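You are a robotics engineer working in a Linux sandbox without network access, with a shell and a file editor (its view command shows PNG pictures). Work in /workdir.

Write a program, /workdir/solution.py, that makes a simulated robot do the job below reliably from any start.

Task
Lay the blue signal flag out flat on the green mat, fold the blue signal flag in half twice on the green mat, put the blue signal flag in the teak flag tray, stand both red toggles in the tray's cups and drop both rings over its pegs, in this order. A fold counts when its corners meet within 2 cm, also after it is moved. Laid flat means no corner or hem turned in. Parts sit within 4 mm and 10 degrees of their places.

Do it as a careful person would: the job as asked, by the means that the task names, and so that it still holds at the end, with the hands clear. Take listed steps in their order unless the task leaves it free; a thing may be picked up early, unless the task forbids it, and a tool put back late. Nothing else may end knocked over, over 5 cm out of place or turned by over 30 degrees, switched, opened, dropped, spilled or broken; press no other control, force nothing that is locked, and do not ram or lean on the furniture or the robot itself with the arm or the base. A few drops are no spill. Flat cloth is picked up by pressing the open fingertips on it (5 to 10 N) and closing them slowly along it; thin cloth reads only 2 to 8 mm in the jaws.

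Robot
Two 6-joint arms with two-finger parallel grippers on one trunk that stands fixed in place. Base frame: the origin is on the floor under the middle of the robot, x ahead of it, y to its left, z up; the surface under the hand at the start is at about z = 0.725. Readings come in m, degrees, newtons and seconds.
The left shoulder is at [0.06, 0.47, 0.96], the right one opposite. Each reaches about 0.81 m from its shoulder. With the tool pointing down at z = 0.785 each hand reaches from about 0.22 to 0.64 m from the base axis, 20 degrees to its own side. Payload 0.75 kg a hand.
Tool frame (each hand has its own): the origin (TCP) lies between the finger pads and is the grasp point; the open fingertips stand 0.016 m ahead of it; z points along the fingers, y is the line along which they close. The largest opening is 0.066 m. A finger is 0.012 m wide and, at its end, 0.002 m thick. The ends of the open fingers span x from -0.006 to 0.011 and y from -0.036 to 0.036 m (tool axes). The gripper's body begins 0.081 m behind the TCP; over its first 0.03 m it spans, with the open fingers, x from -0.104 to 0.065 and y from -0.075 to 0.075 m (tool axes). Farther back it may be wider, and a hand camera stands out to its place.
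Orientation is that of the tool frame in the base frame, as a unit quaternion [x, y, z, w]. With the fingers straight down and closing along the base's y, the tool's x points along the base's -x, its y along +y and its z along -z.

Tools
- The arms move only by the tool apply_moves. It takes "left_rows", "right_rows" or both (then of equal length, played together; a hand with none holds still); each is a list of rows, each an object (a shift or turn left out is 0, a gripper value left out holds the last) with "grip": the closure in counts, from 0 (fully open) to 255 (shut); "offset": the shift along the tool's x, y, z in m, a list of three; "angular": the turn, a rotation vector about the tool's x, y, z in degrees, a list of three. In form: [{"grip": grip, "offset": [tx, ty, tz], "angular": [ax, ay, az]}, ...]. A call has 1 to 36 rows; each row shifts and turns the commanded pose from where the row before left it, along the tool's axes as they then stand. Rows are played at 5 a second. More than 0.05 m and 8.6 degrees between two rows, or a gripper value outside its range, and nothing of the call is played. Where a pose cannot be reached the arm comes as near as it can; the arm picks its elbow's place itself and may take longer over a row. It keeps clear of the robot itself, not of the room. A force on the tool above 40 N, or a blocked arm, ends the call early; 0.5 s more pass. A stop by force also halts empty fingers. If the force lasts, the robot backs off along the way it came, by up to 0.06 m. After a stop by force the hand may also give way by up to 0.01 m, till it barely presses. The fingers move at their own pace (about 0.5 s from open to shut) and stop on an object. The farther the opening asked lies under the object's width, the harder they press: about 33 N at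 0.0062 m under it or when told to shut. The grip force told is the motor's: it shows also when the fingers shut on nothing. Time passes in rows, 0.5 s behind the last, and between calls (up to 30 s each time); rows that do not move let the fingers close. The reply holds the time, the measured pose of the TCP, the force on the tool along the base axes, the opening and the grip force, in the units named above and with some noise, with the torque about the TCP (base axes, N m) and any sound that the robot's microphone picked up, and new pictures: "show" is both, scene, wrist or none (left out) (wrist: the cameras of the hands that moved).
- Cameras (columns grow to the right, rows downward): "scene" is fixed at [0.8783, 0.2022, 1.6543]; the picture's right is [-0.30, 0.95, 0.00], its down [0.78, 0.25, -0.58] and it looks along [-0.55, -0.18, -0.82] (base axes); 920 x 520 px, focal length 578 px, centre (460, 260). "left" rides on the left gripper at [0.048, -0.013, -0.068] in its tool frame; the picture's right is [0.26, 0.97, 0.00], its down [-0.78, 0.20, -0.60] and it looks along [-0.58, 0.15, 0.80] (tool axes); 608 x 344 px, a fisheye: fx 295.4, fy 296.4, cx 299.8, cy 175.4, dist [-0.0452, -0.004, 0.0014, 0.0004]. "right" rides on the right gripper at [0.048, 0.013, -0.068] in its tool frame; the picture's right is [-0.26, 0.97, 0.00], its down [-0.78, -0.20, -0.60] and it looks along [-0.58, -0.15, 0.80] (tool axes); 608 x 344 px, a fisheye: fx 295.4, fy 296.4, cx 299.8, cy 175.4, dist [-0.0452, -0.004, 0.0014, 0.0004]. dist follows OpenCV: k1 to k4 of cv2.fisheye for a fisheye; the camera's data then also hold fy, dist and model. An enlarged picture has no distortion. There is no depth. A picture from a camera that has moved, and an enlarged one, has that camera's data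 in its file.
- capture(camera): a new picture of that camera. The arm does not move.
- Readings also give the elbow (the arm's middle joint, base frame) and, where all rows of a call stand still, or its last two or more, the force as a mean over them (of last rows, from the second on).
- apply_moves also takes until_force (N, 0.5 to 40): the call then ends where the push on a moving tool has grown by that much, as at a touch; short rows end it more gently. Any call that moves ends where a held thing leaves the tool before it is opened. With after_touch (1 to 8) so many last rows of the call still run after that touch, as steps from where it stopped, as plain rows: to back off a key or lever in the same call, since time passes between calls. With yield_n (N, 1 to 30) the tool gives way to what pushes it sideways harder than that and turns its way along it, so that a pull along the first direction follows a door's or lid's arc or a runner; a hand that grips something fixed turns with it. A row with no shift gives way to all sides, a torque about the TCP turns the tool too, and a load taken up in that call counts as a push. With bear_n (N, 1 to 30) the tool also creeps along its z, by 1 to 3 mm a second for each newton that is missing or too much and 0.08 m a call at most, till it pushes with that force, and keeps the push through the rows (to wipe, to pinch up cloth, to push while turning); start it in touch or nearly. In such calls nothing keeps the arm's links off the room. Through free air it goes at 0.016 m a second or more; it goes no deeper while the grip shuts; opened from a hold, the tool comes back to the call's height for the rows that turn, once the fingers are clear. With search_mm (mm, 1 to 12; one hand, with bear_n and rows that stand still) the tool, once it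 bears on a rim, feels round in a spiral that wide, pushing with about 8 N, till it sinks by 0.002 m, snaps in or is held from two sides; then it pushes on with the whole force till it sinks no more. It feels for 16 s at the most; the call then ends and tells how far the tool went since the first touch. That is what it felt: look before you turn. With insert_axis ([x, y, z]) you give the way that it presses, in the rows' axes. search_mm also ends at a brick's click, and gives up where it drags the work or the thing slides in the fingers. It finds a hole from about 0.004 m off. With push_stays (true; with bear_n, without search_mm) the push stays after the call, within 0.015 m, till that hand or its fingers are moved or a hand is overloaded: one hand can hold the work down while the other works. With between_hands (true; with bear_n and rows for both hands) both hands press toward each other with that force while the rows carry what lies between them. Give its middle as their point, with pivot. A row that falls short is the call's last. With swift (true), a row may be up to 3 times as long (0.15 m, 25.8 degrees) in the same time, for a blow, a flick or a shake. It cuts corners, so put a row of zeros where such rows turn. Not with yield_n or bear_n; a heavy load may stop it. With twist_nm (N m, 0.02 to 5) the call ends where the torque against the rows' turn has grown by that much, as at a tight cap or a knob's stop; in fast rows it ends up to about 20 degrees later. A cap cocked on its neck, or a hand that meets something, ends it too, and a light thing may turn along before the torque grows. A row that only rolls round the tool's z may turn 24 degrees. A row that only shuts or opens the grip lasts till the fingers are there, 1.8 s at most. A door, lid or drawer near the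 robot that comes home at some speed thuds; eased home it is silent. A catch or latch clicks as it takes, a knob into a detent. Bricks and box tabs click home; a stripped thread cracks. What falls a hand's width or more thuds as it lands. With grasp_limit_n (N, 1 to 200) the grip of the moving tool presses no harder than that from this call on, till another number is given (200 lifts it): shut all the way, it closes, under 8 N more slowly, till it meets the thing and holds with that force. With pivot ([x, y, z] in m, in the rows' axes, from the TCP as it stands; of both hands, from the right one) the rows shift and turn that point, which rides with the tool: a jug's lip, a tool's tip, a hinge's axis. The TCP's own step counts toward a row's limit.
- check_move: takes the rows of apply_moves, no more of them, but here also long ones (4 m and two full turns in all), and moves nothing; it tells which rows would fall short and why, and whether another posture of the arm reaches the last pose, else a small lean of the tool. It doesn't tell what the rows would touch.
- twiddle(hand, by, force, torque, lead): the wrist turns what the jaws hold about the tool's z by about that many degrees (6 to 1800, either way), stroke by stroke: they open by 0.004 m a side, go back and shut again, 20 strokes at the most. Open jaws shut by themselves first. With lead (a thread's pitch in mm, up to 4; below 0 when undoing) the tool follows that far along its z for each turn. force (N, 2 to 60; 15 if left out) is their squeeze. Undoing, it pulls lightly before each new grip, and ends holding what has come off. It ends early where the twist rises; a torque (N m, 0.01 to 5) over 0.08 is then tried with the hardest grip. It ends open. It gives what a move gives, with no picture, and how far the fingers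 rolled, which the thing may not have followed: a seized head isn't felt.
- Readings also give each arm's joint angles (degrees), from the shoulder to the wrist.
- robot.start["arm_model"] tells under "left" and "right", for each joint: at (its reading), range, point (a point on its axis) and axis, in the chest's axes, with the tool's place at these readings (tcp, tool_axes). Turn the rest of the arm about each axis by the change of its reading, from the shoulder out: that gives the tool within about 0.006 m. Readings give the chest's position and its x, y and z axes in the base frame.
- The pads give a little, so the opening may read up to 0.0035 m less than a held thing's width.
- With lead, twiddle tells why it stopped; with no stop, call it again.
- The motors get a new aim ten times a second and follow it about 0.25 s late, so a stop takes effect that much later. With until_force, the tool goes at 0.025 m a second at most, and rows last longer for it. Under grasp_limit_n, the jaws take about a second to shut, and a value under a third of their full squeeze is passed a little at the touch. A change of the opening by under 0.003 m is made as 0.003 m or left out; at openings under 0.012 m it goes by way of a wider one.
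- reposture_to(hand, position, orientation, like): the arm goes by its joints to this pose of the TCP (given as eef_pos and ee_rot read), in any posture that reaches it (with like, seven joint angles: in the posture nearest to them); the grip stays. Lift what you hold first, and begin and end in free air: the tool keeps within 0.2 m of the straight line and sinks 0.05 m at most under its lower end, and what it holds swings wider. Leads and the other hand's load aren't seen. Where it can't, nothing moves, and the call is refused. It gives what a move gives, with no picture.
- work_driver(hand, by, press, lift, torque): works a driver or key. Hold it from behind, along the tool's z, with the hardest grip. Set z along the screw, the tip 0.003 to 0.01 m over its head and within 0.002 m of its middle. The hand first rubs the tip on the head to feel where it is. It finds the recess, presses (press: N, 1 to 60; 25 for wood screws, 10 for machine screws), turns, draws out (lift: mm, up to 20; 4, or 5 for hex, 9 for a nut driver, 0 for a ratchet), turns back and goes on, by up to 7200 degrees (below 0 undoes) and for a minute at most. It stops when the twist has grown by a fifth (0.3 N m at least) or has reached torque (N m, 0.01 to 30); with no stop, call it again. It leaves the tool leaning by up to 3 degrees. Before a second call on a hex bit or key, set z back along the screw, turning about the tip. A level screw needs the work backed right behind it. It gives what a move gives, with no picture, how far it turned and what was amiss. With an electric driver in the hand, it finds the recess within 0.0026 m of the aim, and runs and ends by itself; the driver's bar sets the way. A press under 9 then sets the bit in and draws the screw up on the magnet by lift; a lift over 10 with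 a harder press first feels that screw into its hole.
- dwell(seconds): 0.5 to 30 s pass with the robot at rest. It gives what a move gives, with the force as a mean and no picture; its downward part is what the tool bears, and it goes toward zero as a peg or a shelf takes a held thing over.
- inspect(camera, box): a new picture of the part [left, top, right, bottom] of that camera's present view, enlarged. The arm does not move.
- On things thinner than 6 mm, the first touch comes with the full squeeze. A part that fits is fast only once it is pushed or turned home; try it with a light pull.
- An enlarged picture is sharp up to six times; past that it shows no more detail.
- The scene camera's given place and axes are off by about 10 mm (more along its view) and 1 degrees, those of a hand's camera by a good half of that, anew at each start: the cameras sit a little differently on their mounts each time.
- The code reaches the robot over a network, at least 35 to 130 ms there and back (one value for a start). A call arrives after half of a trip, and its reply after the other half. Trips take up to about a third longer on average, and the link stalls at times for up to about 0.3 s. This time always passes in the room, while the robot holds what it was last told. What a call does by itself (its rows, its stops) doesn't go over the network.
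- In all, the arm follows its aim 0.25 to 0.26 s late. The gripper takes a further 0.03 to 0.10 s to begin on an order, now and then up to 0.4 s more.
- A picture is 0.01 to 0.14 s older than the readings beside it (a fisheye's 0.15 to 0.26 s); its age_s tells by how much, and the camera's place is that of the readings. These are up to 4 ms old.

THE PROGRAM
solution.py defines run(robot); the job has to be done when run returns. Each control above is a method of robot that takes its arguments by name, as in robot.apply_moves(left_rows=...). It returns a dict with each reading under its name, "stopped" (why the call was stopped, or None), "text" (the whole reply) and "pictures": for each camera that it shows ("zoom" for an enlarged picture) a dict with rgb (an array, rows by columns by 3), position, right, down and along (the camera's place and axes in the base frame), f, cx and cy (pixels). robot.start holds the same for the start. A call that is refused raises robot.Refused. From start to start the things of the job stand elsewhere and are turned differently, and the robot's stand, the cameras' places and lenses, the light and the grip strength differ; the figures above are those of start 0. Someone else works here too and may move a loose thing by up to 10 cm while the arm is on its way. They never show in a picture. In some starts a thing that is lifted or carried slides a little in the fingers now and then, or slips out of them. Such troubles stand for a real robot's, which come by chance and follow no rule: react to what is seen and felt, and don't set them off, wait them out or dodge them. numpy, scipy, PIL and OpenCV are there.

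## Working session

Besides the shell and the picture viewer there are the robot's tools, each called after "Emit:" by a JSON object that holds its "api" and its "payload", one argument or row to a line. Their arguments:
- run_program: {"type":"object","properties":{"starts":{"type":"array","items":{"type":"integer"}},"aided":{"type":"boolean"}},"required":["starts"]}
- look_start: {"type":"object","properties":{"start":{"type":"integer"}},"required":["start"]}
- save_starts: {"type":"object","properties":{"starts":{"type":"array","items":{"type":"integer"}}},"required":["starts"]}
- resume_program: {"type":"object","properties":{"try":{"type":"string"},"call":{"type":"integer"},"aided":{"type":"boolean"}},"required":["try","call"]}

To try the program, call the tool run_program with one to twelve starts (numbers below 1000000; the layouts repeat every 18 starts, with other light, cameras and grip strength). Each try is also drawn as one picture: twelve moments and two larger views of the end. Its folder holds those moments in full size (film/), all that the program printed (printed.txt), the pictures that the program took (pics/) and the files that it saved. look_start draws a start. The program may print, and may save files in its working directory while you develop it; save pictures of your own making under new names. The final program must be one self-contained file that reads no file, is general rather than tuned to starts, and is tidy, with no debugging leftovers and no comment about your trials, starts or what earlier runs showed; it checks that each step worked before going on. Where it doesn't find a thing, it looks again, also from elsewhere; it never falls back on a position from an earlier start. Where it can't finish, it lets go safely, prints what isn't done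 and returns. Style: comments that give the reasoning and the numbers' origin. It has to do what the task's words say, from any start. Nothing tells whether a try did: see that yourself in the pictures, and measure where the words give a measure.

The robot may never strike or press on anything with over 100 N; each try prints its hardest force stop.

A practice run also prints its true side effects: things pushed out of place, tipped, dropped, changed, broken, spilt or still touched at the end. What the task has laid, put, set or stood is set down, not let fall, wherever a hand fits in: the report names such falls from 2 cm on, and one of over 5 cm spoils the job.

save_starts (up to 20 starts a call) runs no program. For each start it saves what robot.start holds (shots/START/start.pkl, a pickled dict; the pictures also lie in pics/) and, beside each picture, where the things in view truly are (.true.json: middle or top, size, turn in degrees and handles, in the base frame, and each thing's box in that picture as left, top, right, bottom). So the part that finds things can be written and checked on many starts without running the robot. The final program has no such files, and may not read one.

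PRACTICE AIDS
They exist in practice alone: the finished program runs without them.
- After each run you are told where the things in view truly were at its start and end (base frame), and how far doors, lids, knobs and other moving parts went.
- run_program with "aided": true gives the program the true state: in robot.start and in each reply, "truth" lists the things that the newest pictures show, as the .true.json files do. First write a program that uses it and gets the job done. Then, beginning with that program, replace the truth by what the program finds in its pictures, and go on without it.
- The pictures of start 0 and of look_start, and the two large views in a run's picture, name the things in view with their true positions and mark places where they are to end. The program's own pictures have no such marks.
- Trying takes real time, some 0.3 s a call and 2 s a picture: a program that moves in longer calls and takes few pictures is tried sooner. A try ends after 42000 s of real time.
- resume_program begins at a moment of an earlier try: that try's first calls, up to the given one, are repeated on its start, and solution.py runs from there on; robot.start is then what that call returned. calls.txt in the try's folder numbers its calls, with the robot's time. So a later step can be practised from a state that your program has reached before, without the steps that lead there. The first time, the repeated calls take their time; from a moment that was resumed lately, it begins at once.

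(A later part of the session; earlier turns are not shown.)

```bash
cd /workdir; cat src/30_calib.py src/40_touch.py src/45_flag_sight.py
```

```text
# ---------------------------------------------------------------- calibration on the mat

# The corner of each open fingertip that is nearest to the hand camera, in tool axes.
TIP_CORNERS = np.array([[0.0085, -0.0334, TIP], [0.0085, 0.0334, TIP]])


class Mat:
    """The mat's rectangle: middle x, y and turn. Its axes are ahead and to the left."""

    def __init__(self, x, y, yaw):
        self.place = np.array([x, y, yaw], float)

    @property
    def pose(self):
        return frame(turn(UP * self.place[2]), at(self.place, TABLE))

    @property
    def corners(self):
        signs = np.array([[-1, -1], [1, -1], [1, 1], [-1, 1]])
        return apply(self.pose, np.c_[signs * MAT / 2, np.zeros(4)])

    def covers(self, points, margin=0.0):
        return np.all(np.abs(apply(inverse(self.pose), points)[..., :2]) < MAT / 2 - margin, axis=-1)


def find_mat(view):
    """The mat as the smallest rectangle round its green, or None."""
    plan = Plan(view, (0.5, 0.0), np.array([0.35, 0.6]), TABLE, 0.003)
    rgb = smooth(plan.rgb)
    parts = blobs(closed(opened(is_green(rgb), 1) | is_blue(rgb), 3))
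    if not parts:
        return None
    green = plan.points[parts[0] & is_green(rgb)][:, :2].astype(np.float32)
    if len(green) < 1000:
        return None
    middle, size, angle = cv2.minAreaRect(green)
    if np.abs(np.sort(size) - MAT).max() > 0.06:
        return None
    return Mat(*middle, np.radians(wrapped(angle + (90 if size[0] > size[1] else 0), 180)))


class MatEdges:
    """The points of one picture where green borders on the grey table."""

    def __init__(self, view):
        self.view = view
        rgb = smooth(view.rgb)
        p, n = edges(rgb[..., 0] + rgb[..., 2], 5)
        inside, outside = sample(rgb, p - 3.5 * n) + 1, sample(rgb, p + 3.5 * n) + 1
        # The table is 1.44 times as bright as the mat in green, and a further 1.23 and
        # 1.19 times in red and blue, whatever the camera's colour cast.
        gain = outside / inside
        gain[:, ::2] /= gain[:, 1:2]
        keep = np.all(np.abs(gain - [1.24, 1.46, 1.19]) < [0.11, 0.22, 0.08], axis=1)
        self.p, self.n, self.table = p[keep][::3], n[keep][::3], outside[keep][::3]
        self.rays = view.own_rays(self.p)
        self.side = np.full(len(self.p), -1)

    def angles(self, corners):
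        """The angle by which each point's ray misses each side of the mat."""
        a = apply(inverse(self.view.pose), corners)
        return self.rays @ unit(np.cross(a, np.roll(a, -1, 0))).T

    def match(self, corners, tolerance):
        """Give each point the side of the mat that it runs along, if it is near enough."""
        here, out, along = (self.view.on_level(self.p + d, TABLE)
                            for d in (0, self.n, self.n[:, ::-1] * [-1, 1]))
        sides = np.roll(corners, -1, 0) - corners
        reach = (here @ sides.T - np.sum(corners * sides, 1)) / np.sum(sides ** 2, 1)
        fits = ((np.abs(unit(along - here) @ unit(sides).T) > 0.93) & (np.abs(reach - 0.5) < 0.6)
                & ((out - here) @ np.cross(sides, UP).T > 0))
        miss = np.where(fits, np.abs(self.angles(corners)), np.inf)
        self.side = np.where(miss.min(1, initial=np.inf) < tolerance, miss.argmin(1), -1)

    def misses(self, corners):
        used = self.side >= 0
        return self.angles(corners)[used, self.side[used]] * 300       # in pixels of a hand camera


def fit_line(points):
    """A line through 2-D points as (normal, offset)."""
    middle = points.mean(0)
    normal = np.linalg.svd(points - middle, full_matrices=False)[2][1]
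    return normal, normal @ middle


def find_fingertips(views):
    """Pixels of the two fingertip corners, and the mask of the open fingers.

    Over pictures from several poses only the fingers stay black throughout.
    """
    value = smooth(np.max([v.rgb for v in views], axis=0).max(2), 0.8)
    dark, light = np.percentile(value, 15), np.percentile(value[:100, 200:400], 10)
    black = value < (dark + light) / 2
    rim, normal = edges(value, 8)
    rim = rim[sample(value, rim - 3 * normal) < (dark + light) / 2]
    tips = []
    # The fingers reach in from both sides; their corners are the extremes up and inward.
    for inward, columns in ((1, slice(120, 300)), (-1, slice(300, 490))):
        window = np.zeros_like(black)
        window[:, columns] = opened(black, 1)[:, columns]
        fingers = blobs(window, 2000)
        if not fingers:
            return None, black
        p = np.argwhere(fingers[0])[:, ::-1]
        way = unit([0.6 * inward, -1])
        corner = p[np.argmax(p @ way)]
        off = rim - corner
        near = np.abs(np.linalg.norm(off, axis=1) - 9) < 5
        flank = off @ [way[1], -way[0]] > 0
        if min(np.sum(near & flank), np.sum(near & ~flank)) < 5:
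            return None, black
        normals, offsets = zip(fit_line(rim[near & flank]), fit_line(rim[near & ~flank]))
        tips.append(np.linalg.solve(normals, offsets))
    return np.array(tips), black


def adjust(rig, mat, seen, fingertips):
    """Fit the mat's place, the joint offsets and the camera mounts to all that was seen."""
    # Each unknown with how far it is expected to be off (m and radians); the
    # figures for joints and mounts follow the robot's data sheet.
    hand_mount = [0.012] * 3 + [0.006] * 3
    unknowns = [(mat, "place", [1.0] * 3), (rig.scene, "mount", [0.02] * 3 + [0.012] * 3)]
    for arm in rig.arms:
        unknowns += [(arm, "offsets", [0.015] * 3 + [0.04] * 3), (arm, "mount", hand_mount)]
    spread = np.concatenate([s for _, _, s in unknowns])
    guess = np.r_[mat.place, np.zeros(len(spread) - 3)]

    def misses(x):
        rest = x * spread + guess
        for owner, name, s in unknowns:
            setattr(owner, name, rest[:len(s)])
            rest = rest[len(s):]
        corners, out = mat.corners, [x]
        for e in seen:
            e.view.place()
            # Play in the joints moves a whole picture, so its points count as a few only.
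            out.append(e.misses(corners) * 0.5)
        for view, tool, pixels in fingertips:
            camera = inverse(tool) @ view.told @ nudge(view.owner.mount)
            ahead = unit(apply(inverse(camera), TIP_CORNERS))
            out.append(np.tile((ahead - view.own_rays(pixels)).ravel() * 300, 4))
        return np.concatenate(out)

    x = (np.concatenate([getattr(o, n) for o, n, _ in unknowns]) - guess) / spread
    for tolerance in (0.16, 0.06, 0.02, 0.008):
        misses(x)
        for e in seen:
            e.match(mat.corners, tolerance)
        x = least_squares(misses, x, loss="soft_l1", x_scale="jac", max_nfev=12).x
    misses(x)


# Poses from which the left hand looks at the mat (the right one mirrors them):
# x, y from the mat's middle line, z, yaw, lean, roll. They differ in every joint,
# so that each joint's offset shows, and they span the places where the hand works.
CALIBRATION_POSES = [
    (0.32, 0.17, 1.00, -10, -15, 0),
    (0.29, 0.16, 0.85, 20, -5, -15),
    (0.30, 0.20, 0.84, -40, 20, 5),
    (0.42, 0.18, 0.85, -125, 0, 0),
    (0.42, 0.21, 0.96, -95, -10, -10),
    (0.45, 0.36, 0.90, -115, 5, 15),
    (0.30, 0.38, 0.85, -65, 10, -10),
]


def calibrate(rig):
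    """Find the mat, and with it the true poses of both hands and of all cameras."""
    scene = View(rig.robot.start["pictures"]["scene"], rig.scene)
    mat = find_mat(scene)
    seen, fingertips = [MatEdges(scene)], []
    for x, y, z, yaw, lean, roll in CALIBRATION_POSES:
        # Where the mat lies on the other arm's side, a hand does not follow it all the way.
        poses = {arm: frame(attitude(arm.side * yaw, lean, arm.side * roll),
                            [x, arm.side * (y + max(arm.side * mat.place[1], -0.03)), z]) for arm in rig.arms}
        reply = rig.move(poses, 0.23, rest=2, show="wrist")
        seen += [MatEdges(View(reply["pictures"][arm.name], arm, arm.joints)) for arm in rig.arms]
    for arm in rig.arms:
        views = [e.view for e in seen if e.view.owner is arm]
        pixels, arm.fingers = find_fingertips(views)
        fingertips.append((views[-1], arm.told, pixels))
    adjust(rig, mat, seen, fingertips)
    for camera in [rig.scene] + rig.arms:
        table = np.vstack([e.table[e.side >= 0] for e in seen if e.view.owner is camera])
        camera.balance = np.median(table[:, 1:2] / table, axis=0)
    return mat
# ---------------------------------------------------------------- handling cloth

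def tilted(R, way, degrees):
    """Tool axes turned so that the top of the hand leans the given way."""
    return turn(np.cross(UP, way) * np.radians(degrees)) @ R


def rolled(T, angle):
    """The pose with the line between its fingertips so many radians off level."""
    axis = unit(np.cross(T[:3, 1], UP))
    return tips_at(tips_of(T), turn(axis * (angle - np.arcsin(T[2, 1]))) @ T[:3, :3])


def resting(T):
    """The pose raised so that the lowest edge of leaning fingertips is where their middle was."""
    return shifted(T, -UP * min(x * T[2, 0] for x in (-0.0035, 0.0085)))


def press(rig, goals, force, openings, clear):
    """Set the fingertips down on their goals, aiming from so far above, and bear on them."""
    goals = {arm: resting(T) for arm, T in goals.items()}
    rig.move(lifted(goals, clear + 0.02), 0.2, jaws=openings)
    rig.home_in(goals, (clear + 0.008, clear))
    rig.move(lifted(goals, 0.0005), 0.04, free=False)
    bear(rig, list(goals), force)


def bear(rig, arms, force):
    """Push straight down until each hand feels this force."""
    asked = {arm: force for arm in arms}
    for _ in range(4):
        rig.run({arm: [arm.joints] * 2 for arm in arms}, rest=1,
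                push={arm: -UP * f for arm, f in asked.items()})
        # On the way down the joints' friction adds about 2 N to the reading.
        felt = {arm: arm.force[2] - 2.0 for arm in arms}
        if all(-0.2 < f / force - 1 < 0.7 for f in felt.values()):
            return
        asked = {arm: np.clip(asked[arm] + 0.5 * (force - felt[arm]), 0.6 * force, 1.6 * force)
                 for arm in arms}


def let_up(rig, arms):
    """Take the push off first, so that the fingertips rise without plucking at the cloth."""
    rig.run({arm: [arm.joints] * 2 for arm in arms}, push={arm: -UP for arm in arms})
    rig.move({arm: [shifted(arm.pose, UP * h) for h in (0.004, 0.008, 0.035)] for arm in arms}, 0.1)


def levelling(arm, slope):
    """The command that gives the line between the fingertips this slope, by the wrist alone."""
    T, axes, _ = arm.chain(arm.joints + arm.offsets)
    step = np.linalg.solve(axes[3:].T, (slope - np.arcsin(T[2, 1])) * unit(np.cross(T[:3, 1], UP)))
    lead = step + STICTION[3:] * np.clip(step / 0.003, -1, 1)
    return np.r_[arm.command[:3], (arm.joints + arm.bend(arm.joints, arm.push))[3:] + lead]


def stroke(rig, goals, force, stages):
    """Slide the bearing fingertips through stages of openings; each stage lists those of its rows.

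    Half a degree of slope would lift one fingertip off the cloth, so it is
    corrected between the stages.
    """
    slopes = {arm: np.arcsin(T[2, 1]) for arm, T in goals.items()}
    for stage in zip(*(stages[arm] for arm in goals)):
        for _ in range(3):
            reply = rig.play({arm: [levelling(arm, slopes[arm])] * len(stage[0]) for arm in goals},
                             {arm: 255 * (1 - np.array(w) / JAW) for arm, w in zip(goals, stage)})
            dbg('stroke', rig, goals, slopes)
            if not reply["stopped"]:
                break
            # Cloth that creeps under the pads can read as a slip, which ends the call and the push.
            for arm in goals:
                arm.push = np.zeros(3)
            stage = [w[-1:] for w in stage]
            bear(rig, list(goals), force)


def pinch(rig, goals, force, opening):
    """Shut the bearing fingers slowly; a ridge of cloth rises between them."""
    stages = [[opening], [opening - 0.006], [opening - 0.013], [opening / 2 - 0.0025], [0, 0]]
    stroke(rig, goals, force, {arm: stages for arm in goals})


def gather(rig, arm, goal, force, opening):
    """Shut the bearing fingers while the right one stays put; so both layers rise in the ridge."""
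    start, way = tips_of(arm.pose), unit(goal[:3, 1] * [1, 1, 0]) * -np.sign(goal[1, 1])
    stroke(rig, {arm: goal}, force, {arm: [[opening]]})
    for width in (opening - 0.007, opening - 0.016, opening - 0.03, 0.016, 0.0):
        tips = at(start + way * (opening - max(width, 0.003)) / 2, tips_of(arm.pose)[2])
        if rig.move({arm: tips_at(tips, goal[:3, :3])}, 0.02, push={arm: force * (0.15 * way - UP)},
                    jaws={arm: width})["stopped"]:
            arm.push = np.zeros(3)
            bear(rig, [arm], force)
        stroke(rig, {arm: goal}, force, {arm: [[width]]})


def has_cloth(arms):
    """Empty jaws read no opening at all, a ridge of this cloth 1.5 mm and more."""
    return all(arm.width > 0.0006 for arm in arms)


def dipped(T, way, dip, opening):
    """The pose with the fingertip on the given side lower than the other one by dip."""
    return rolled(T, -dip / opening * np.sign(T[:3, 1] @ way))


def drag(rig, goals, force, speed=0.05):
    """Slide the bearing fingertips to new places; the cloth goes with them."""
    ways = {arm: (tips_of(T) - tips_of(arm.pose)) * [1, 1, 0] for arm, T in goals.items()}
    # The cloth's friction on the mat is about half of the push.
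    push = {arm: force * (0.5 * d / (np.linalg.norm(d) + 0.004) - UP) for arm, d in ways.items()}
    rig.move({arm: tips_at(at(tips_of(T), tips_of(arm.pose)[2]), T[:3, :3])
              for arm, T in goals.items()}, speed, push=push)
# ---------------------------------------------------------------- seeing the flag

FLAG = np.array([0.300, 0.378])    # depth and width of the spread flag, measured
HOIST = 0.024                      # width of the white strip along its left hem
# The corners' order: near left, near right, far right, far left.
DIAGONALS = np.array([[-1, 1, 0], [-1, -1, 0], [1, -1, 0], [1, 1, 0]])


class Border:
    """Where the flag ends in a picture: points on the table, with outward normals.

    White is much like the grey table, so it counts as flag only on a given mat.
    """

    def __init__(self, view, middle, half, step, mat=None):
        plan = Plan(view, middle, half, TABLE + 0.001, step)
        rgb = smooth(plan.rgb)
        cloth, green = is_blue(rgb), is_green(rgb)
        if mat is not None and green.any():
            white = ~green & (rgb.min(2) > 0.95 * np.median(rgb[green, 1]))
            cloth = closed(cloth | white & mat.covers(plan.points, 0.003), 3)
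        cloth = sum(blobs(opened(cloth, 1), 3e-4 / step ** 2), np.zeros(cloth.shape))
        p, n = edges(smooth(255 * cloth, 1.5), 20)
        inside, outside = (sample(rgb, p + n * d / step) for d in (0.005, -0.005))
        # Where the black robot lies outside, it only hides the flag.
        free = is_green(outside) | (outside[:, 0] > 0.6 * inside[:, 2])
        self.points = plan.world(p[free]) * [1, 1, 0] + TABLE * UP
        self.normals = np.c_[-n[free], np.zeros(free.sum())]
        self.step = step

    def extreme(self, way):
        return self.points[np.argmax(self.points @ way)] if len(self.points) else None

    def hem(self, start, along, out, length, within):
        """The hem that runs about so from start, as (point, direction), or None."""
        s, d = (self.points - start) @ along, (self.points - start) @ out
        keep = (self.normals @ out > 0.85) & (s > 0.005) & (s < length) & (np.abs(d) < within)
        s, d = s[keep], d[keep]
        if len(s) < 5:
            return None
        # Of all slopes up to 11 degrees, take the line that has most points within 1.5 mm.
        offsets = np.sort(d - np.linspace(-0.2, 0.2, 21)[:, None] * s)
        votes = np.array([np.searchsorted(o, o + 0.003) - np.arange(len(o)) for o in offsets])
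        i, j = np.unravel_index(np.argmax(votes), votes.shape)
        on = np.abs(d - (i - 10) * 0.02 * s - offsets[i, j] - 0.0015) < 0.002
        if on.sum() * self.step < max(0.012, 0.2 * length):
            return None
        s, d = s[on], d[on]
        # A short piece tells little about the slope, which then stays as expected.
        slope = np.mean((s - s.mean()) * d) / (s.var() + 0.008 ** 2)
        return start + (d.mean() - slope * s.mean()) * out, unit(along + slope * out)


class Corner:
    """A corner of the flag, with the directions in which its side hem and cross hem leave it."""

    def __init__(self, point, along, inward):
        self.point, self.along, self.inward = at(point, TABLE), unit(along), unit(inward)

    def spot(self, along, inward, height=0.0):
        return self.point + along * self.along + inward * self.inward + height * UP

    def seen(self, view, within=0.025, lengths=(0.1, 0.1)):
        """This corner as the picture shows it, where the lines of its hems cross; or None.

        A curled tip misleads, so the lines are better than the tip itself.
        """
        strip = HOIST if self.inward[1] < 0 else 0.0
        border = Border(view, self.spot(0.04, 0.04 + strip), 0.1, 0.0007)
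        start = self.spot(0, strip)
        side = border.hem(start, self.along, -self.inward, lengths[0], within)
        cross = border.hem(start, self.inward, -self.along, lengths[1], within)
        if side is None or cross is None:
            return None
        steps = np.linalg.solve(np.c_[side[1], -cross[1]][:2], (cross[0] - side[0])[:2])
        return Corner(side[0] + steps[0] * side[1] - strip * cross[1], side[1], cross[1])

    def upper(self, view):
        """Where an upper layer's corner lies inside this one, as (along, inward), or None.

        The cut edge of a side hem shows as a hairline: pale on blue, and blue on white.
        """
        white = self.inward[1] < 0
        s, d = np.meshgrid(np.arange(-0.004, 0.06, 0.0002),
                           np.arange(-0.004, HOIST - 0.006 if white else 0.022, 0.0002))
        points = self.spot(s[..., None], d[..., None], 0.003)
        rgb = smooth(sample(view.rgb, view.pixels(points)), 0.8)
        r, g, b = channels(rgb)
        tint = (b - r) / b if white else r / b
        ground = cv2.morphologyEx(tint, cv2.MORPH_OPEN, disc(4))
        if white:
            cloth = (ground < 0.15) & ~is_green(rgb) & (g > 0.5 * np.percentile(g, 90))
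        else:
            cloth = (ground < 0.5) & (b > 0.5 * np.percentile(b, 90))
        hair = (tint - ground > 0.045) & ~grown(~closed(cloth, 3), 4)
        lines = [part & hair for part in blobs(grown(hair, 3))]
        lines = [line for line in lines if np.hypot(np.ptp(s[line]), np.ptp(d[line])) > 0.007]
        if not lines:
            return None
        line = np.any(lines, axis=0)
        end = line & (s < s[line].min() + 0.001)
        return np.array([s[end].min(), d[end].mean()])


def corners_from(points):
    """The four corners of a quadrilateral, given as points in the usual order."""
    return [Corner(points[i], points[3 - i] - points[i], points[i ^ 1] - points[i]) for i in range(4)]


def rough_flag(rig, mat):
    """The flag's corners from the scene camera, as its farthest points along the diagonals."""
    border = Border(rig.look(rig.scene), (0.48, 0.0), np.array([0.29, 0.48]), 0.002, mat)
    if len(border.points) < 100:
        return None
    return corners_from([border.extreme(way) for way in DIAGONALS])
```

```bash
cd /workdir; cat src/60_flag.py src/65_fold.py src/50_tray.py
```

```text
# ---------------------------------------------------------------- spreading the flag

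AHEAD, LEFT = np.array([1.0, 0.0, 0.0]), np.array([0.0, 1.0, 0.0])
TUNE = dict()


def choose_place(rig, mat):
    """Where to spread the flag, as (near hem, middle line): on the mat and clear of the board."""
    things = wooden_things(rig.look(rig.scene))
    board = [part[:, 1].min() for part in things if part[:, 1].min() > mat.place[1]]
    clutter = min(board, default=mat.place[1] + MAT[1] / 2) - 0.012
    room = (MAT - FLAG) / 2 - 0.008
    # Both hands reach best near the robot's middle line.
    middle = min(np.clip(0.0, mat.place[1] - room[1], mat.place[1] + room[1]), clutter - FLAG[1] / 2)
    near = mat.place[0] - FLAG[0] / 2
    return np.array([np.clip(0.27, near - room[0], near + room[0]), max(middle, mat.place[1] - room[1])])


def view_sides(rig, corners):
    """Each hand's picture of its side of the flag."""
    hems = {rig.left: (corners[0], corners[3]), rig.right: (corners[1], corners[2])}

    def poses(apart):
        return {arm: lookout(arm, (a.spot(0.02, 0.05) + b.spot(0, 0.05)) / 2 + apart * arm.side * LEFT,
                             0.28, -arm.side * 100) for arm, (a, b) in hems.items()}
    # Over a flag that is bunched up, the two hands would meet.
    apart = first_good(np.arange(0, 0.16, 0.01), lambda apart: hand_gap(*poses(apart).values()) > 0.03)
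    return rig.peer(poses(apart), jaws={arm: JAW for arm in hems})


def shortfalls(corners):
    """How much shorter than the flag's own its left, near, right and far hems measure."""
    points = np.array([corner.point for corner in corners])
    return np.tile(FLAG, 2) - np.linalg.norm(points - np.roll(points, 1, 0), axis=1)


def survey(rig, mat, corners):
    """Look at the flag from both sides: its outermost points, or its corners if it lies flat."""
    views = view_sides(rig, corners)
    dbg('keep', rig, 'sides', *views.values())
    middle = np.mean([c.point for c in corners], axis=0)
    borders = {arm: Border(view, middle + LEFT * arm.side * 0.13, np.array([0.24, 0.16]), 0.001, mat)
               for arm, view in views.items()}
    sides = [rig.left, rig.right, rig.right, rig.left]
    tips = [borders[arm].extreme(way) for arm, way in zip(sides, DIAGONALS)]
    if any(tip is None for tip in tips):
        return None, False
    outer = corners_from(tips)
    # Off the mat the white strip is not told from the table, hence the wide search.
    exact = [corner.seen(views[arm], 0.04, (0.14, 0.08)) for corner, arm in zip(outer, sides)]
    dbg('corners', rig, 'outer', outer)
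    dbg('corners', rig, 'exact', exact)
    # A corner that is turned in would leave a gap; one that only curls up moves 12 mm at most.
    whole = all(corner is None or np.linalg.norm(tip - corner.point) < 0.016 or not mat.covers(corner.point, 0.006)
                for tip, corner in zip(tips, exact))
    best = corners_from([tip if corner is None else corner.point for tip, corner in zip(tips, exact)])
    if whole and np.all(np.abs(shortfalls(best)) < [0.012, 0.02, 0.012, 0.02]):
        return best, True
    return outer, False


def spread(rig, corners, place, station):
    """Press on both side hems and draw them to where they belong.

    The station counts from the near corners, or back from the far ones if it is negative.
    """
    force, goals, ends = 6.0, {}, {}
    pair = corners[:2] if station > 0 else corners[:1:-1]
    # On the left the finger has to stay on the white strip, clear of the pleats.
    for arm, corner, inset in zip(rig.arms, pair, (0.012, 0.02)):
        corner.inward = -arm.side * np.sign(station) * np.cross(UP, corner.along)
        goals[arm] = tips_at(corner.spot(abs(station), inset), attitude(bearing(corner.inward), 15))
    rig.travel(lifted(goals, 0.05), 0.05)
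    press(rig, goals, force, {arm: JAW for arm in goals}, 0.008)
    for arm, corner in zip(rig.arms, pair):
        inset = (tips_of(arm.pose) - corner.point) @ corner.inward
        # The hands run on by about 6 mm. Taut cloth would rise in a ridge between them.
        y = place[1] + arm.side * (FLAG[1] / 2 - 0.0095 - inset)
        ends[arm] = tips_at([place[0] + 0.004 + station % FLAG[0], y, TABLE], attitude(-arm.side * 90, 15))
    drag(rig, ends, force)
    let_up(rig, rig.arms)
    return corners_from([at(place + [FLAG[0] / 2, 0] + way[:2] * FLAG / 2, TABLE) for way in DIAGONALS])


def lay_flat(rig, mat, place):
    """Bring the flag to lie flat at the place, and return its corners."""
    corners = None
    for attempt in range(7):
        flat = False
        if corners:
            corners, flat = survey(rig, mat, corners)
        if not corners:
            rig.travel({arm: resting_place(arm) for arm in rig.arms})
            corners = rough_flag(rig, mat)
            if corners:
                corners, flat = survey(rig, mat, corners)
        dbg('state', rig, f'flat={flat}', [])
        if not corners:
            continue
        middle = np.mean([corner.point for corner in corners], axis=0)[:2]
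        if flat and np.abs(middle - place - [FLAG[0] / 2, 0]).max() < 0.02:
            return corners
        left, near, right, far = shortfalls(corners)
        if min(near, far) > 0.04 or flat:
            station = 0.135
        elif max(left, right) > 0.012:
            # A ruck across the flag comes out when the hem that lies farther off its place is drawn there.
            station = -0.05 if middle[0] < place[0] + FLAG[0] / 2 else 0.05
        else:
            station = 0.07 if near > far else -0.07
        dbg('log', 'station', station, mm(shortfalls(corners)))
        corners = spread(rig, corners, place, station)
    raise Trouble("the flag does not lie flat")
# ---------------------------------------------------------------- folding the flag

# Both folds are made alike: the middle line is pinched up, the two halves hang down
# side by side, and a quick swing lays them down trailing behind the hand. So the
# corners meet by symmetry, and no fingertip has to part one thin layer from another.

FOLD_LINE = 0.33       # where the first fold is laid down: the hands stay clear of the platform


def swing(rig, rows):
    """Play one pose a row, fast enough for the hanging cloth to trail as it lands."""
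    rig.run({arm: arm.line(poses, [1] * len(poses)) for arm, poses in rows.items()}, swift=True, free=False)


def release(rig, poses):
    """Lower the fold to these poses, open a little and draw the fingers off it along their length."""
    rig.move(poses, 0.06)
    rig.hold(list(poses), 2, jaws={arm: 0.015 for arm in poses})
    rig.move({arm: shifted(T, -0.045 * T[:3, 2]) for arm, T in poses.items()}, 0.08)


def first_fold(rig, corners, place):
    """Double the flat flag, far hem on near hem. Tells whether the hands kept their hold."""
    arms, opening, force, goals = rig.arms, 0.044, 9.0, {}
    # The second fold turns the right side over, which pushes its upper layer 15 mm
    # forward; so the pinch there is made farther on.
    for arm, near, far, bias in zip(arms, corners, corners[::-1], TUNE['bias']):
        along = unit(far.point - near.point)
        inward = -arm.side * np.cross(UP, along)
        goals[arm] = tips_at((near.point + far.point) / 2 + 0.016 * inward + bias * along,
                             attitude(bearing(inward), 5))
    rig.travel(lifted(goals, 0.04), 0.05, jaws={arm: opening for arm in arms})
    press(rig, goals, force, {arm: opening for arm in arms}, 0.006)
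    dbg('aim', rig, goals)
    pinch(rig, goals, force, opening)
    dbg('pinched', rig)
    taken = {arm: arm.pose for arm in arms}
    span = min(np.linalg.norm(tips_of(taken[rig.left]) - tips_of(taken[rig.right])) + 0.003, FLAG[1] - 0.034)
    hang = (FLAG[0] - opening) / 2
    start = FOLD_LINE + 0.13 + hang

    def hands(x, height, tilt):
        return {arm: tips_at([x, place[1] + arm.side * span / 2, TABLE + height],
                             tilted(attitude(-arm.side * 90, 5), -AHEAD, tilt)) for arm in arms}

    def by_arm(steps):
        return {arm: [step[arm] for step in steps] for arm in arms}

    rig.run({arm: [arm.joints] for arm in arms}, push={arm: -UP for arm in arms})
    if has_cloth(arms):
        x = np.mean([tips_of(T)[0] for T in taken.values()])
        rig.move(by_arm([lifted(taken, 0.03), hands(x, hang + 0.03, 0), hands(start, hang + 0.03, 25)]), 0.12, rest=3)
    if not has_cloth(arms):
        release(rig, lifted(taken, 0.012))
        return False
    swing(rig, by_arm([hands(start - way / 1000, height / 1000, tilt) for way, height, tilt in TUNE['swing1']]))
    release(rig, hands(FOLD_LINE, 0.006, -22))
    return True


def view_layers(rig, corners):
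    """The doubled flag's two open corners from close by, and where the upper ones lie inside them."""
    views = rig.peer({arm: tips_at(c.spot(0.015, 0.0, 0.062), attitude(bearing(c.inward), 12))
                      for arm, c in corners.items()}, 0.05, jaws={arm: JAW for arm in corners})
    seen, gaps = {}, {}
    for arm, corner in corners.items():
        seen[arm] = corner = corner.seen(views[arm], lengths=(0.08, 0.07))
        dbg('keep', rig, 'layers', views[arm])
        if corner is None:
            return None, None
        zoom = rig.close_up(arm, views[arm], [corner.spot(s, d) for s in (-0.01, 0.06) for d in (-0.01, 0.03)])
        dbg('keep', rig, 'layersz', zoom)
        gaps[arm] = corner.upper(zoom)
        dbg('upper', rig, arm, corner, gaps[arm])
    return seen, gaps


def second_fold(rig, mat, left, right):
    """Double the flag again, given the points of its open corners. Returns where the fold lies, or None."""
    arm, other = (rig.right, rig.left) if mat.place[1] < 0.02 else (rig.left, rig.right)
    opening, force, yaw = 0.065, 10.0, bearing(left - right) - 90
    # The half that lands below comes out longer and a little askew, which the pinch makes up for.
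    spot = (left + right) / 2 - 0.06 * heading(yaw) + TUNE['ybias'] * LEFT
    yaw += TUNE['delta']
    lean = first_good(range(0, 30, 2), lambda lean: all(
        arm.stretch(tips_at(spot + [0, -way, 0.05], attitude(yaw, lean))) < REACH - 0.005 for way in (0, 0.03)))
    aim = goal = tips_at(spot, attitude(yaw, lean))
    rig.travel({other: resting_place(other), arm: shifted(goal, UP * 0.05)}, 0.07, jaws={arm: opening})
    for attempt in range(3):
        press(rig, {arm: aim}, force, {arm: opening}, 0.012)
        # A miss across the flag counts twice at its corners.
        miss = (tips_of(arm.pose) - spot) * [1, 1, 0]
        dbg('aim2', rig, arm, goal)
        if abs(miss[1]) < 0.002 or attempt == 2:
            break
        aim = shifted(aim, -0.6 * miss)
        let_up(rig, [arm])
    gather(rig, arm, goal, force, opening)
    taken, end = arm.pose, mat.place[1] - 0.105 if arm is rig.left else -0.14

    def hand(xy, height, yaw, tilt, lean=0.0):
        def pose(give):
            return tips_at(at(xy, TABLE + height), tilted(attitude(yaw, lean), -LEFT, tilt - arm.side * give))
        return pose(first_good(range(0, 50, 2), lambda give: arm.stretch(pose(give)) < REACH - 0.01))

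    x = min(mat.place[0] - 0.02, 0.40)
    rows = [hand([x, end + 0.275 - way / 1000], height / 1000, 0, tilt) for way, height, tilt in TUNE['swing2']]
    rig.run({arm: [arm.joints]}, push={arm: -UP})
    if has_cloth([arm]):
        rig.move({arm: [hand(tips_of(taken), height, yaw, 0, share * lean)
                        for height, share in ((0.02, 1), (0.09, 1), (0.15, 0.5), (0.2, 0))]}, 0.08, rest=2)
        dbg('shape', rig, 'hang')
    if has_cloth([arm]):
        rig.move({arm: [shifted(rows[0], UP * 0.01), rows[0]]}, 0.09, rest=4)
    if not has_cloth([arm]):
        release(rig, {arm: shifted(arm.pose, UP * 0.01)})
        return None
    swing(rig, {arm: rows[1:]})
    release(rig, {arm: hand([x, end], 0.008, 0, -22)})
    dbg('shape', rig, 'FOLD2')
    return np.array([x - 0.01, end + 0.07, TABLE])


def fold_flag(rig, mat, keeper):
    """Lay the flag flat and fold it twice; returns where the folded flag lies."""
    retire(rig, rig.arms)
    place = choose_place(rig, mat)
    for _ in range(4):
        keeper.find()
        keeper.make_room(0.32, place[1] - FLAG[1] / 2 - 0.012)
        if first_fold(rig, lay_flat(rig, mat, place), place):
            break
    else:
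        raise Trouble("the flag slips from the fingers")
    dbg('pairs', rig, 'FOLD1')
    # The roll of the fold takes up some cloth, so the open hems lie 117 mm beyond the fingers.
    outline = corners_from([at([FOLD_LINE + 0.049, place[1]] + way[:2] * [0.068, FLAG[1] / 2], TABLE)
                            for way in DIAGONALS])
    for _ in range(6):
        ends, gaps = view_layers(rig, {rig.left: outline[3], rig.right: outline[2]})
        if ends and abs(np.linalg.norm(ends[rig.left].point - ends[rig.right].point) - FLAG[1]) < 0.012:
            middle = second_fold(rig, mat, *(ends[arm].point for arm in rig.arms))
            if middle is not None:
                return middle
        # A ruck is drawn out as it was from the flat flag; both layers go with the fingertips.
        rucked, _ = survey(rig, mat, outline)
        if rucked:
            spread(rig, rucked, [FOLD_LINE - 0.019, place[1]], 0.08)
    raise Trouble("the second fold does not come about")


# ---------------------------------------------------------------- putting the flag into the tray

def folded_flag(rig, middle):
    """The points that the folded flag covers, as the right hand sees them about here."""
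    arm = rig.right
    for turned in (0, 50):
        view = rig.peer({arm: lookout(arm, middle, 0.28, turned, -5), rig.left: resting_place(rig.left)},
                        jaws={arm: JAW})[arm]
        dbg('keep', rig, 'bundle', view)
        plan = Plan(view, middle, 0.24, TABLE + 0.012, 0.002)
        parts = blobs(closed(opened(is_blue(smooth(plan.rgb)), 1) & view.shows(plan.points), 3), 1500)
        if parts:
            return plan.points[parts[0]]
    raise Trouble("the folded flag is not to be found")


def scoop(rig, edge, yaw):
    """Take all layers at the second fold: one fingertip holds them down, the other slides under."""
    arm, opening, force, across = rig.right, 0.056, 6.0, heading(yaw + 90)
    spot = edge + across * (opening / 2 - 0.012)
    lean = first_good(range(0, 40, 2), lambda lean: arm.stretch(
        tips_at(spot + UP * 0.05 + across * opening / 2, attitude(yaw, lean))) < REACH - 0.005)
    goal = dipped(tips_at(spot, attitude(yaw, lean)), -across, 0.0007, opening)
    rig.travel({arm: shifted(goal, UP * 0.06)}, 0.07, jaws={arm: opening})
    press(rig, {arm: goal}, force, {arm: opening}, 0.025)
    stroke(rig, {arm: goal}, force, {arm: [[opening]]})
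    rig.move({arm: tips_at(tips_of(arm.pose) + across * (opening - 0.005) / 2, goal[:3, :3])}, 0.016,
             push={arm: -force * UP}, jaws={arm: 0}, rest=2)
    rig.run({arm: [arm.joints]}, push={arm: -UP})
    dbg('shape', rig, 'scooped')
    return has_cloth([arm])


def stow_flag(rig, keeper, middle):
    """Draw the folded flag by its fold over the tray's left wall, till all of it lies inside."""
    arm = rig.right
    for _ in range(5):
        tray = keeper.find()
        cloth = folded_flag(rig, middle)
        middle = at(cloth.mean(0), TABLE)
        inside = np.abs(apply(inverse(tray.pose), cloth) - Tray.INSIDE)[:, :2] < Tray.HALF_INSIDE + 0.003
        (x, y), size, angle = cv2.minAreaRect(cloth[:, :2].astype(np.float32))
        yaw = wrapped(angle, 90)
        dbg('log', 'bundle', mm([x, y]), mm(size), round(yaw), 'inside', inside.all(1).mean().round(3))
        dbg('shape', rig, 'seen')
        if inside.all(1).mean() > 0.99:
            return
        own = (cloth - [x, y, 0]) @ turn(UP * np.radians(yaw))
        edge = at([x, y], TABLE) + heading(yaw + 90) * own[np.abs(own[:, 0]) < 0.015, 1].min()
        if np.all(np.abs(apply(inverse(tray.pose), edge) - Tray.INSIDE)[:2] < Tray.HALF_INSIDE):
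            edge[2] += Tray.FLOOR
        if scoop(rig, edge, yaw):
            # Left of the tray's middle, height, and how far the hand leans the way it goes.
            steps = [(0.16, 0.07, 20), (0.06, 0.055, 20), (-0.07, 0.035, 5), (-0.07, 0.016, 0)]
            now = apply(inverse(tray.pose), tips_of(arm.pose))[1]
            path = [tips_at(tray.world([Tray.INSIDE[0], min(left, now), height]),
                            tilted(attitude(tray.yaw), -tray.pose[:3, 1], tilt)) for left, height, tilt in steps]
            rig.move({arm: [shifted(arm.pose, UP * 0.03)] + path}, 0.1)
            dbg('shape', rig, 'in')
            middle = at(tips_of(arm.pose), TABLE) + 0.08 * tray.pose[:3, 1]
        rig.hold([arm], 2, jaws={arm: 0.024})
    raise Trouble("the flag does not go into the tray")
# ---------------------------------------------------------------- moving the tray

def resting_place(arm):
    """Out of the other hand's way and out of the scene camera's view of the mat."""
    return tips_at([0.29, arm.side * 0.36, TABLE + 0.16], attitude(0, 0))


def retire(rig, arms):
    away = {arm: resting_place(arm) for arm in arms
            if np.linalg.norm((arm.pose - resting_place(arm))[:3, 3]) > 0.02}
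    if away:
        rig.travel(away)


def lookout(arm, target, distance, yaw, lean=0.0):
    """The pose from which the hand camera sees the target just clear of the fingertips."""
    sight = unit([-0.30, arm.side * 0.12, 0.95])
    for tilt in range(0, 40, 3):
        R = tilted(attitude(yaw, lean), -heading(arm.outward(target)), tilt)
        T = frame(R, target - R @ (sight * distance + [0.048, -arm.side * 0.013, -0.068]))
        if arm.stretch(T) < REACH - 0.02:
            break
    return T


class TrayKeeper:
    """Knows where the tray is, slides it aside for the work and brings it back afterwards."""

    def __init__(self, rig):
        self.rig, self.tray = rig, None
        self.moved = np.zeros(3)       # by the robot; what others do to it is theirs to answer for

    def find(self, closely=True):
        """Look for the tray afresh, and refine what the scene camera shows by the right hand's."""
        rig, arm = self.rig, self.rig.right
        scene = rig.look(rig.scene)
        tray = rough_tray(scene) or self.tray
        if tray is None or closely:
            places = [(0.4, -0.33), (0.4, -0.45)] if tray is None else [tray.world([-0.03, 0, 0])] * 2
            for place, yaw in zip(places, (0, 60)):
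                view = rig.peer({arm: lookout(arm, at(place, TABLE), 0.3, yaw, -5)}, jaws={arm: JAW})[arm]
                dbg('keep', rig, 'tray', view)
                guess = tray or rough_tray(view)
                found = guess and (guess.seen([scene, view]) or guess.seen([view]))
                if found:
                    break
            else:
                raise Trouble("the tray is not to be found")
            tray = found
        self.tray = tray
        dbg('tray', rig, tray)
        return tray

    def slide(self, change):
        """Take the tray by its right wall and change its place (x, y, turn) by so much."""
        rig, arm = self.rig, self.rig.right
        for _ in range(3):
            before = self.tray
            grasps = [tips_at(tray.world([0.02, -0.122, 0.016]), attitude(tray.yaw))
                      for tray in (before, Tray(before.place + change))]
            rig.travel({arm: shifted(grasps[0], UP * 0.03)}, jaws={arm: 0.03})
            rig.move({arm: grasps[0]}, 0.06)
            rig.hold([arm], 3, jaws={arm: 0})
            dbg('arm', rig, 'wall', arm)
            # The wall is 6 mm thick.
            if arm.width > 0.002:
                rig.move({arm: grasps[1]}, 0.07)
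            dbg('arm', rig, 'slid', arm)
            rig.hold([arm], 2, jaws={arm: 0.024})
            self.tray = Tray(before.place + change)
            done = self.find().place - before.place
            self.moved, change = self.moved + done, change - done
            if np.linalg.norm(change[:2]) < 0.018 and abs(change[2]) < np.radians(12):
                return
        raise Trouble("the tray does not slide as it should")

    def make_room(self, near, right):
        """Clear the flag's place, given by its near and right hems, and the way to the pegs."""
        corners = self.tray.world(Tray.BODY)
        rim = np.linspace(corners[:, None], corners[None], 12).reshape(-1, 3)
        # Beside the near corners the tilted right hand needs 75 mm, elsewhere 30 mm do.
        gaps = np.where(rim[:, 0] < near + 0.13, 0.075, 0.03)
        aside = min(0.0, np.min(right - gaps - rim[:, 1]))
        # Over a peg the hand camera has to stay 25 mm clear of the robot's platform.
        sockets = self.tray.world(np.vstack([Tray.CUPS, Tray.PEGS]))
        ahead = max(0.0, PLATFORM[0] + 0.088 - sockets[:, 0].min())
        if np.hypot(ahead, aside) > 0.008:
            self.slide(np.array([ahead, aside - 0.005 * (aside < 0), 0.0]))

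    def put_back(self):
        if np.linalg.norm(self.moved[:2]) > 0.025 or abs(self.moved[2]) > np.radians(15):
            self.find()
            self.slide(-self.moved)
```

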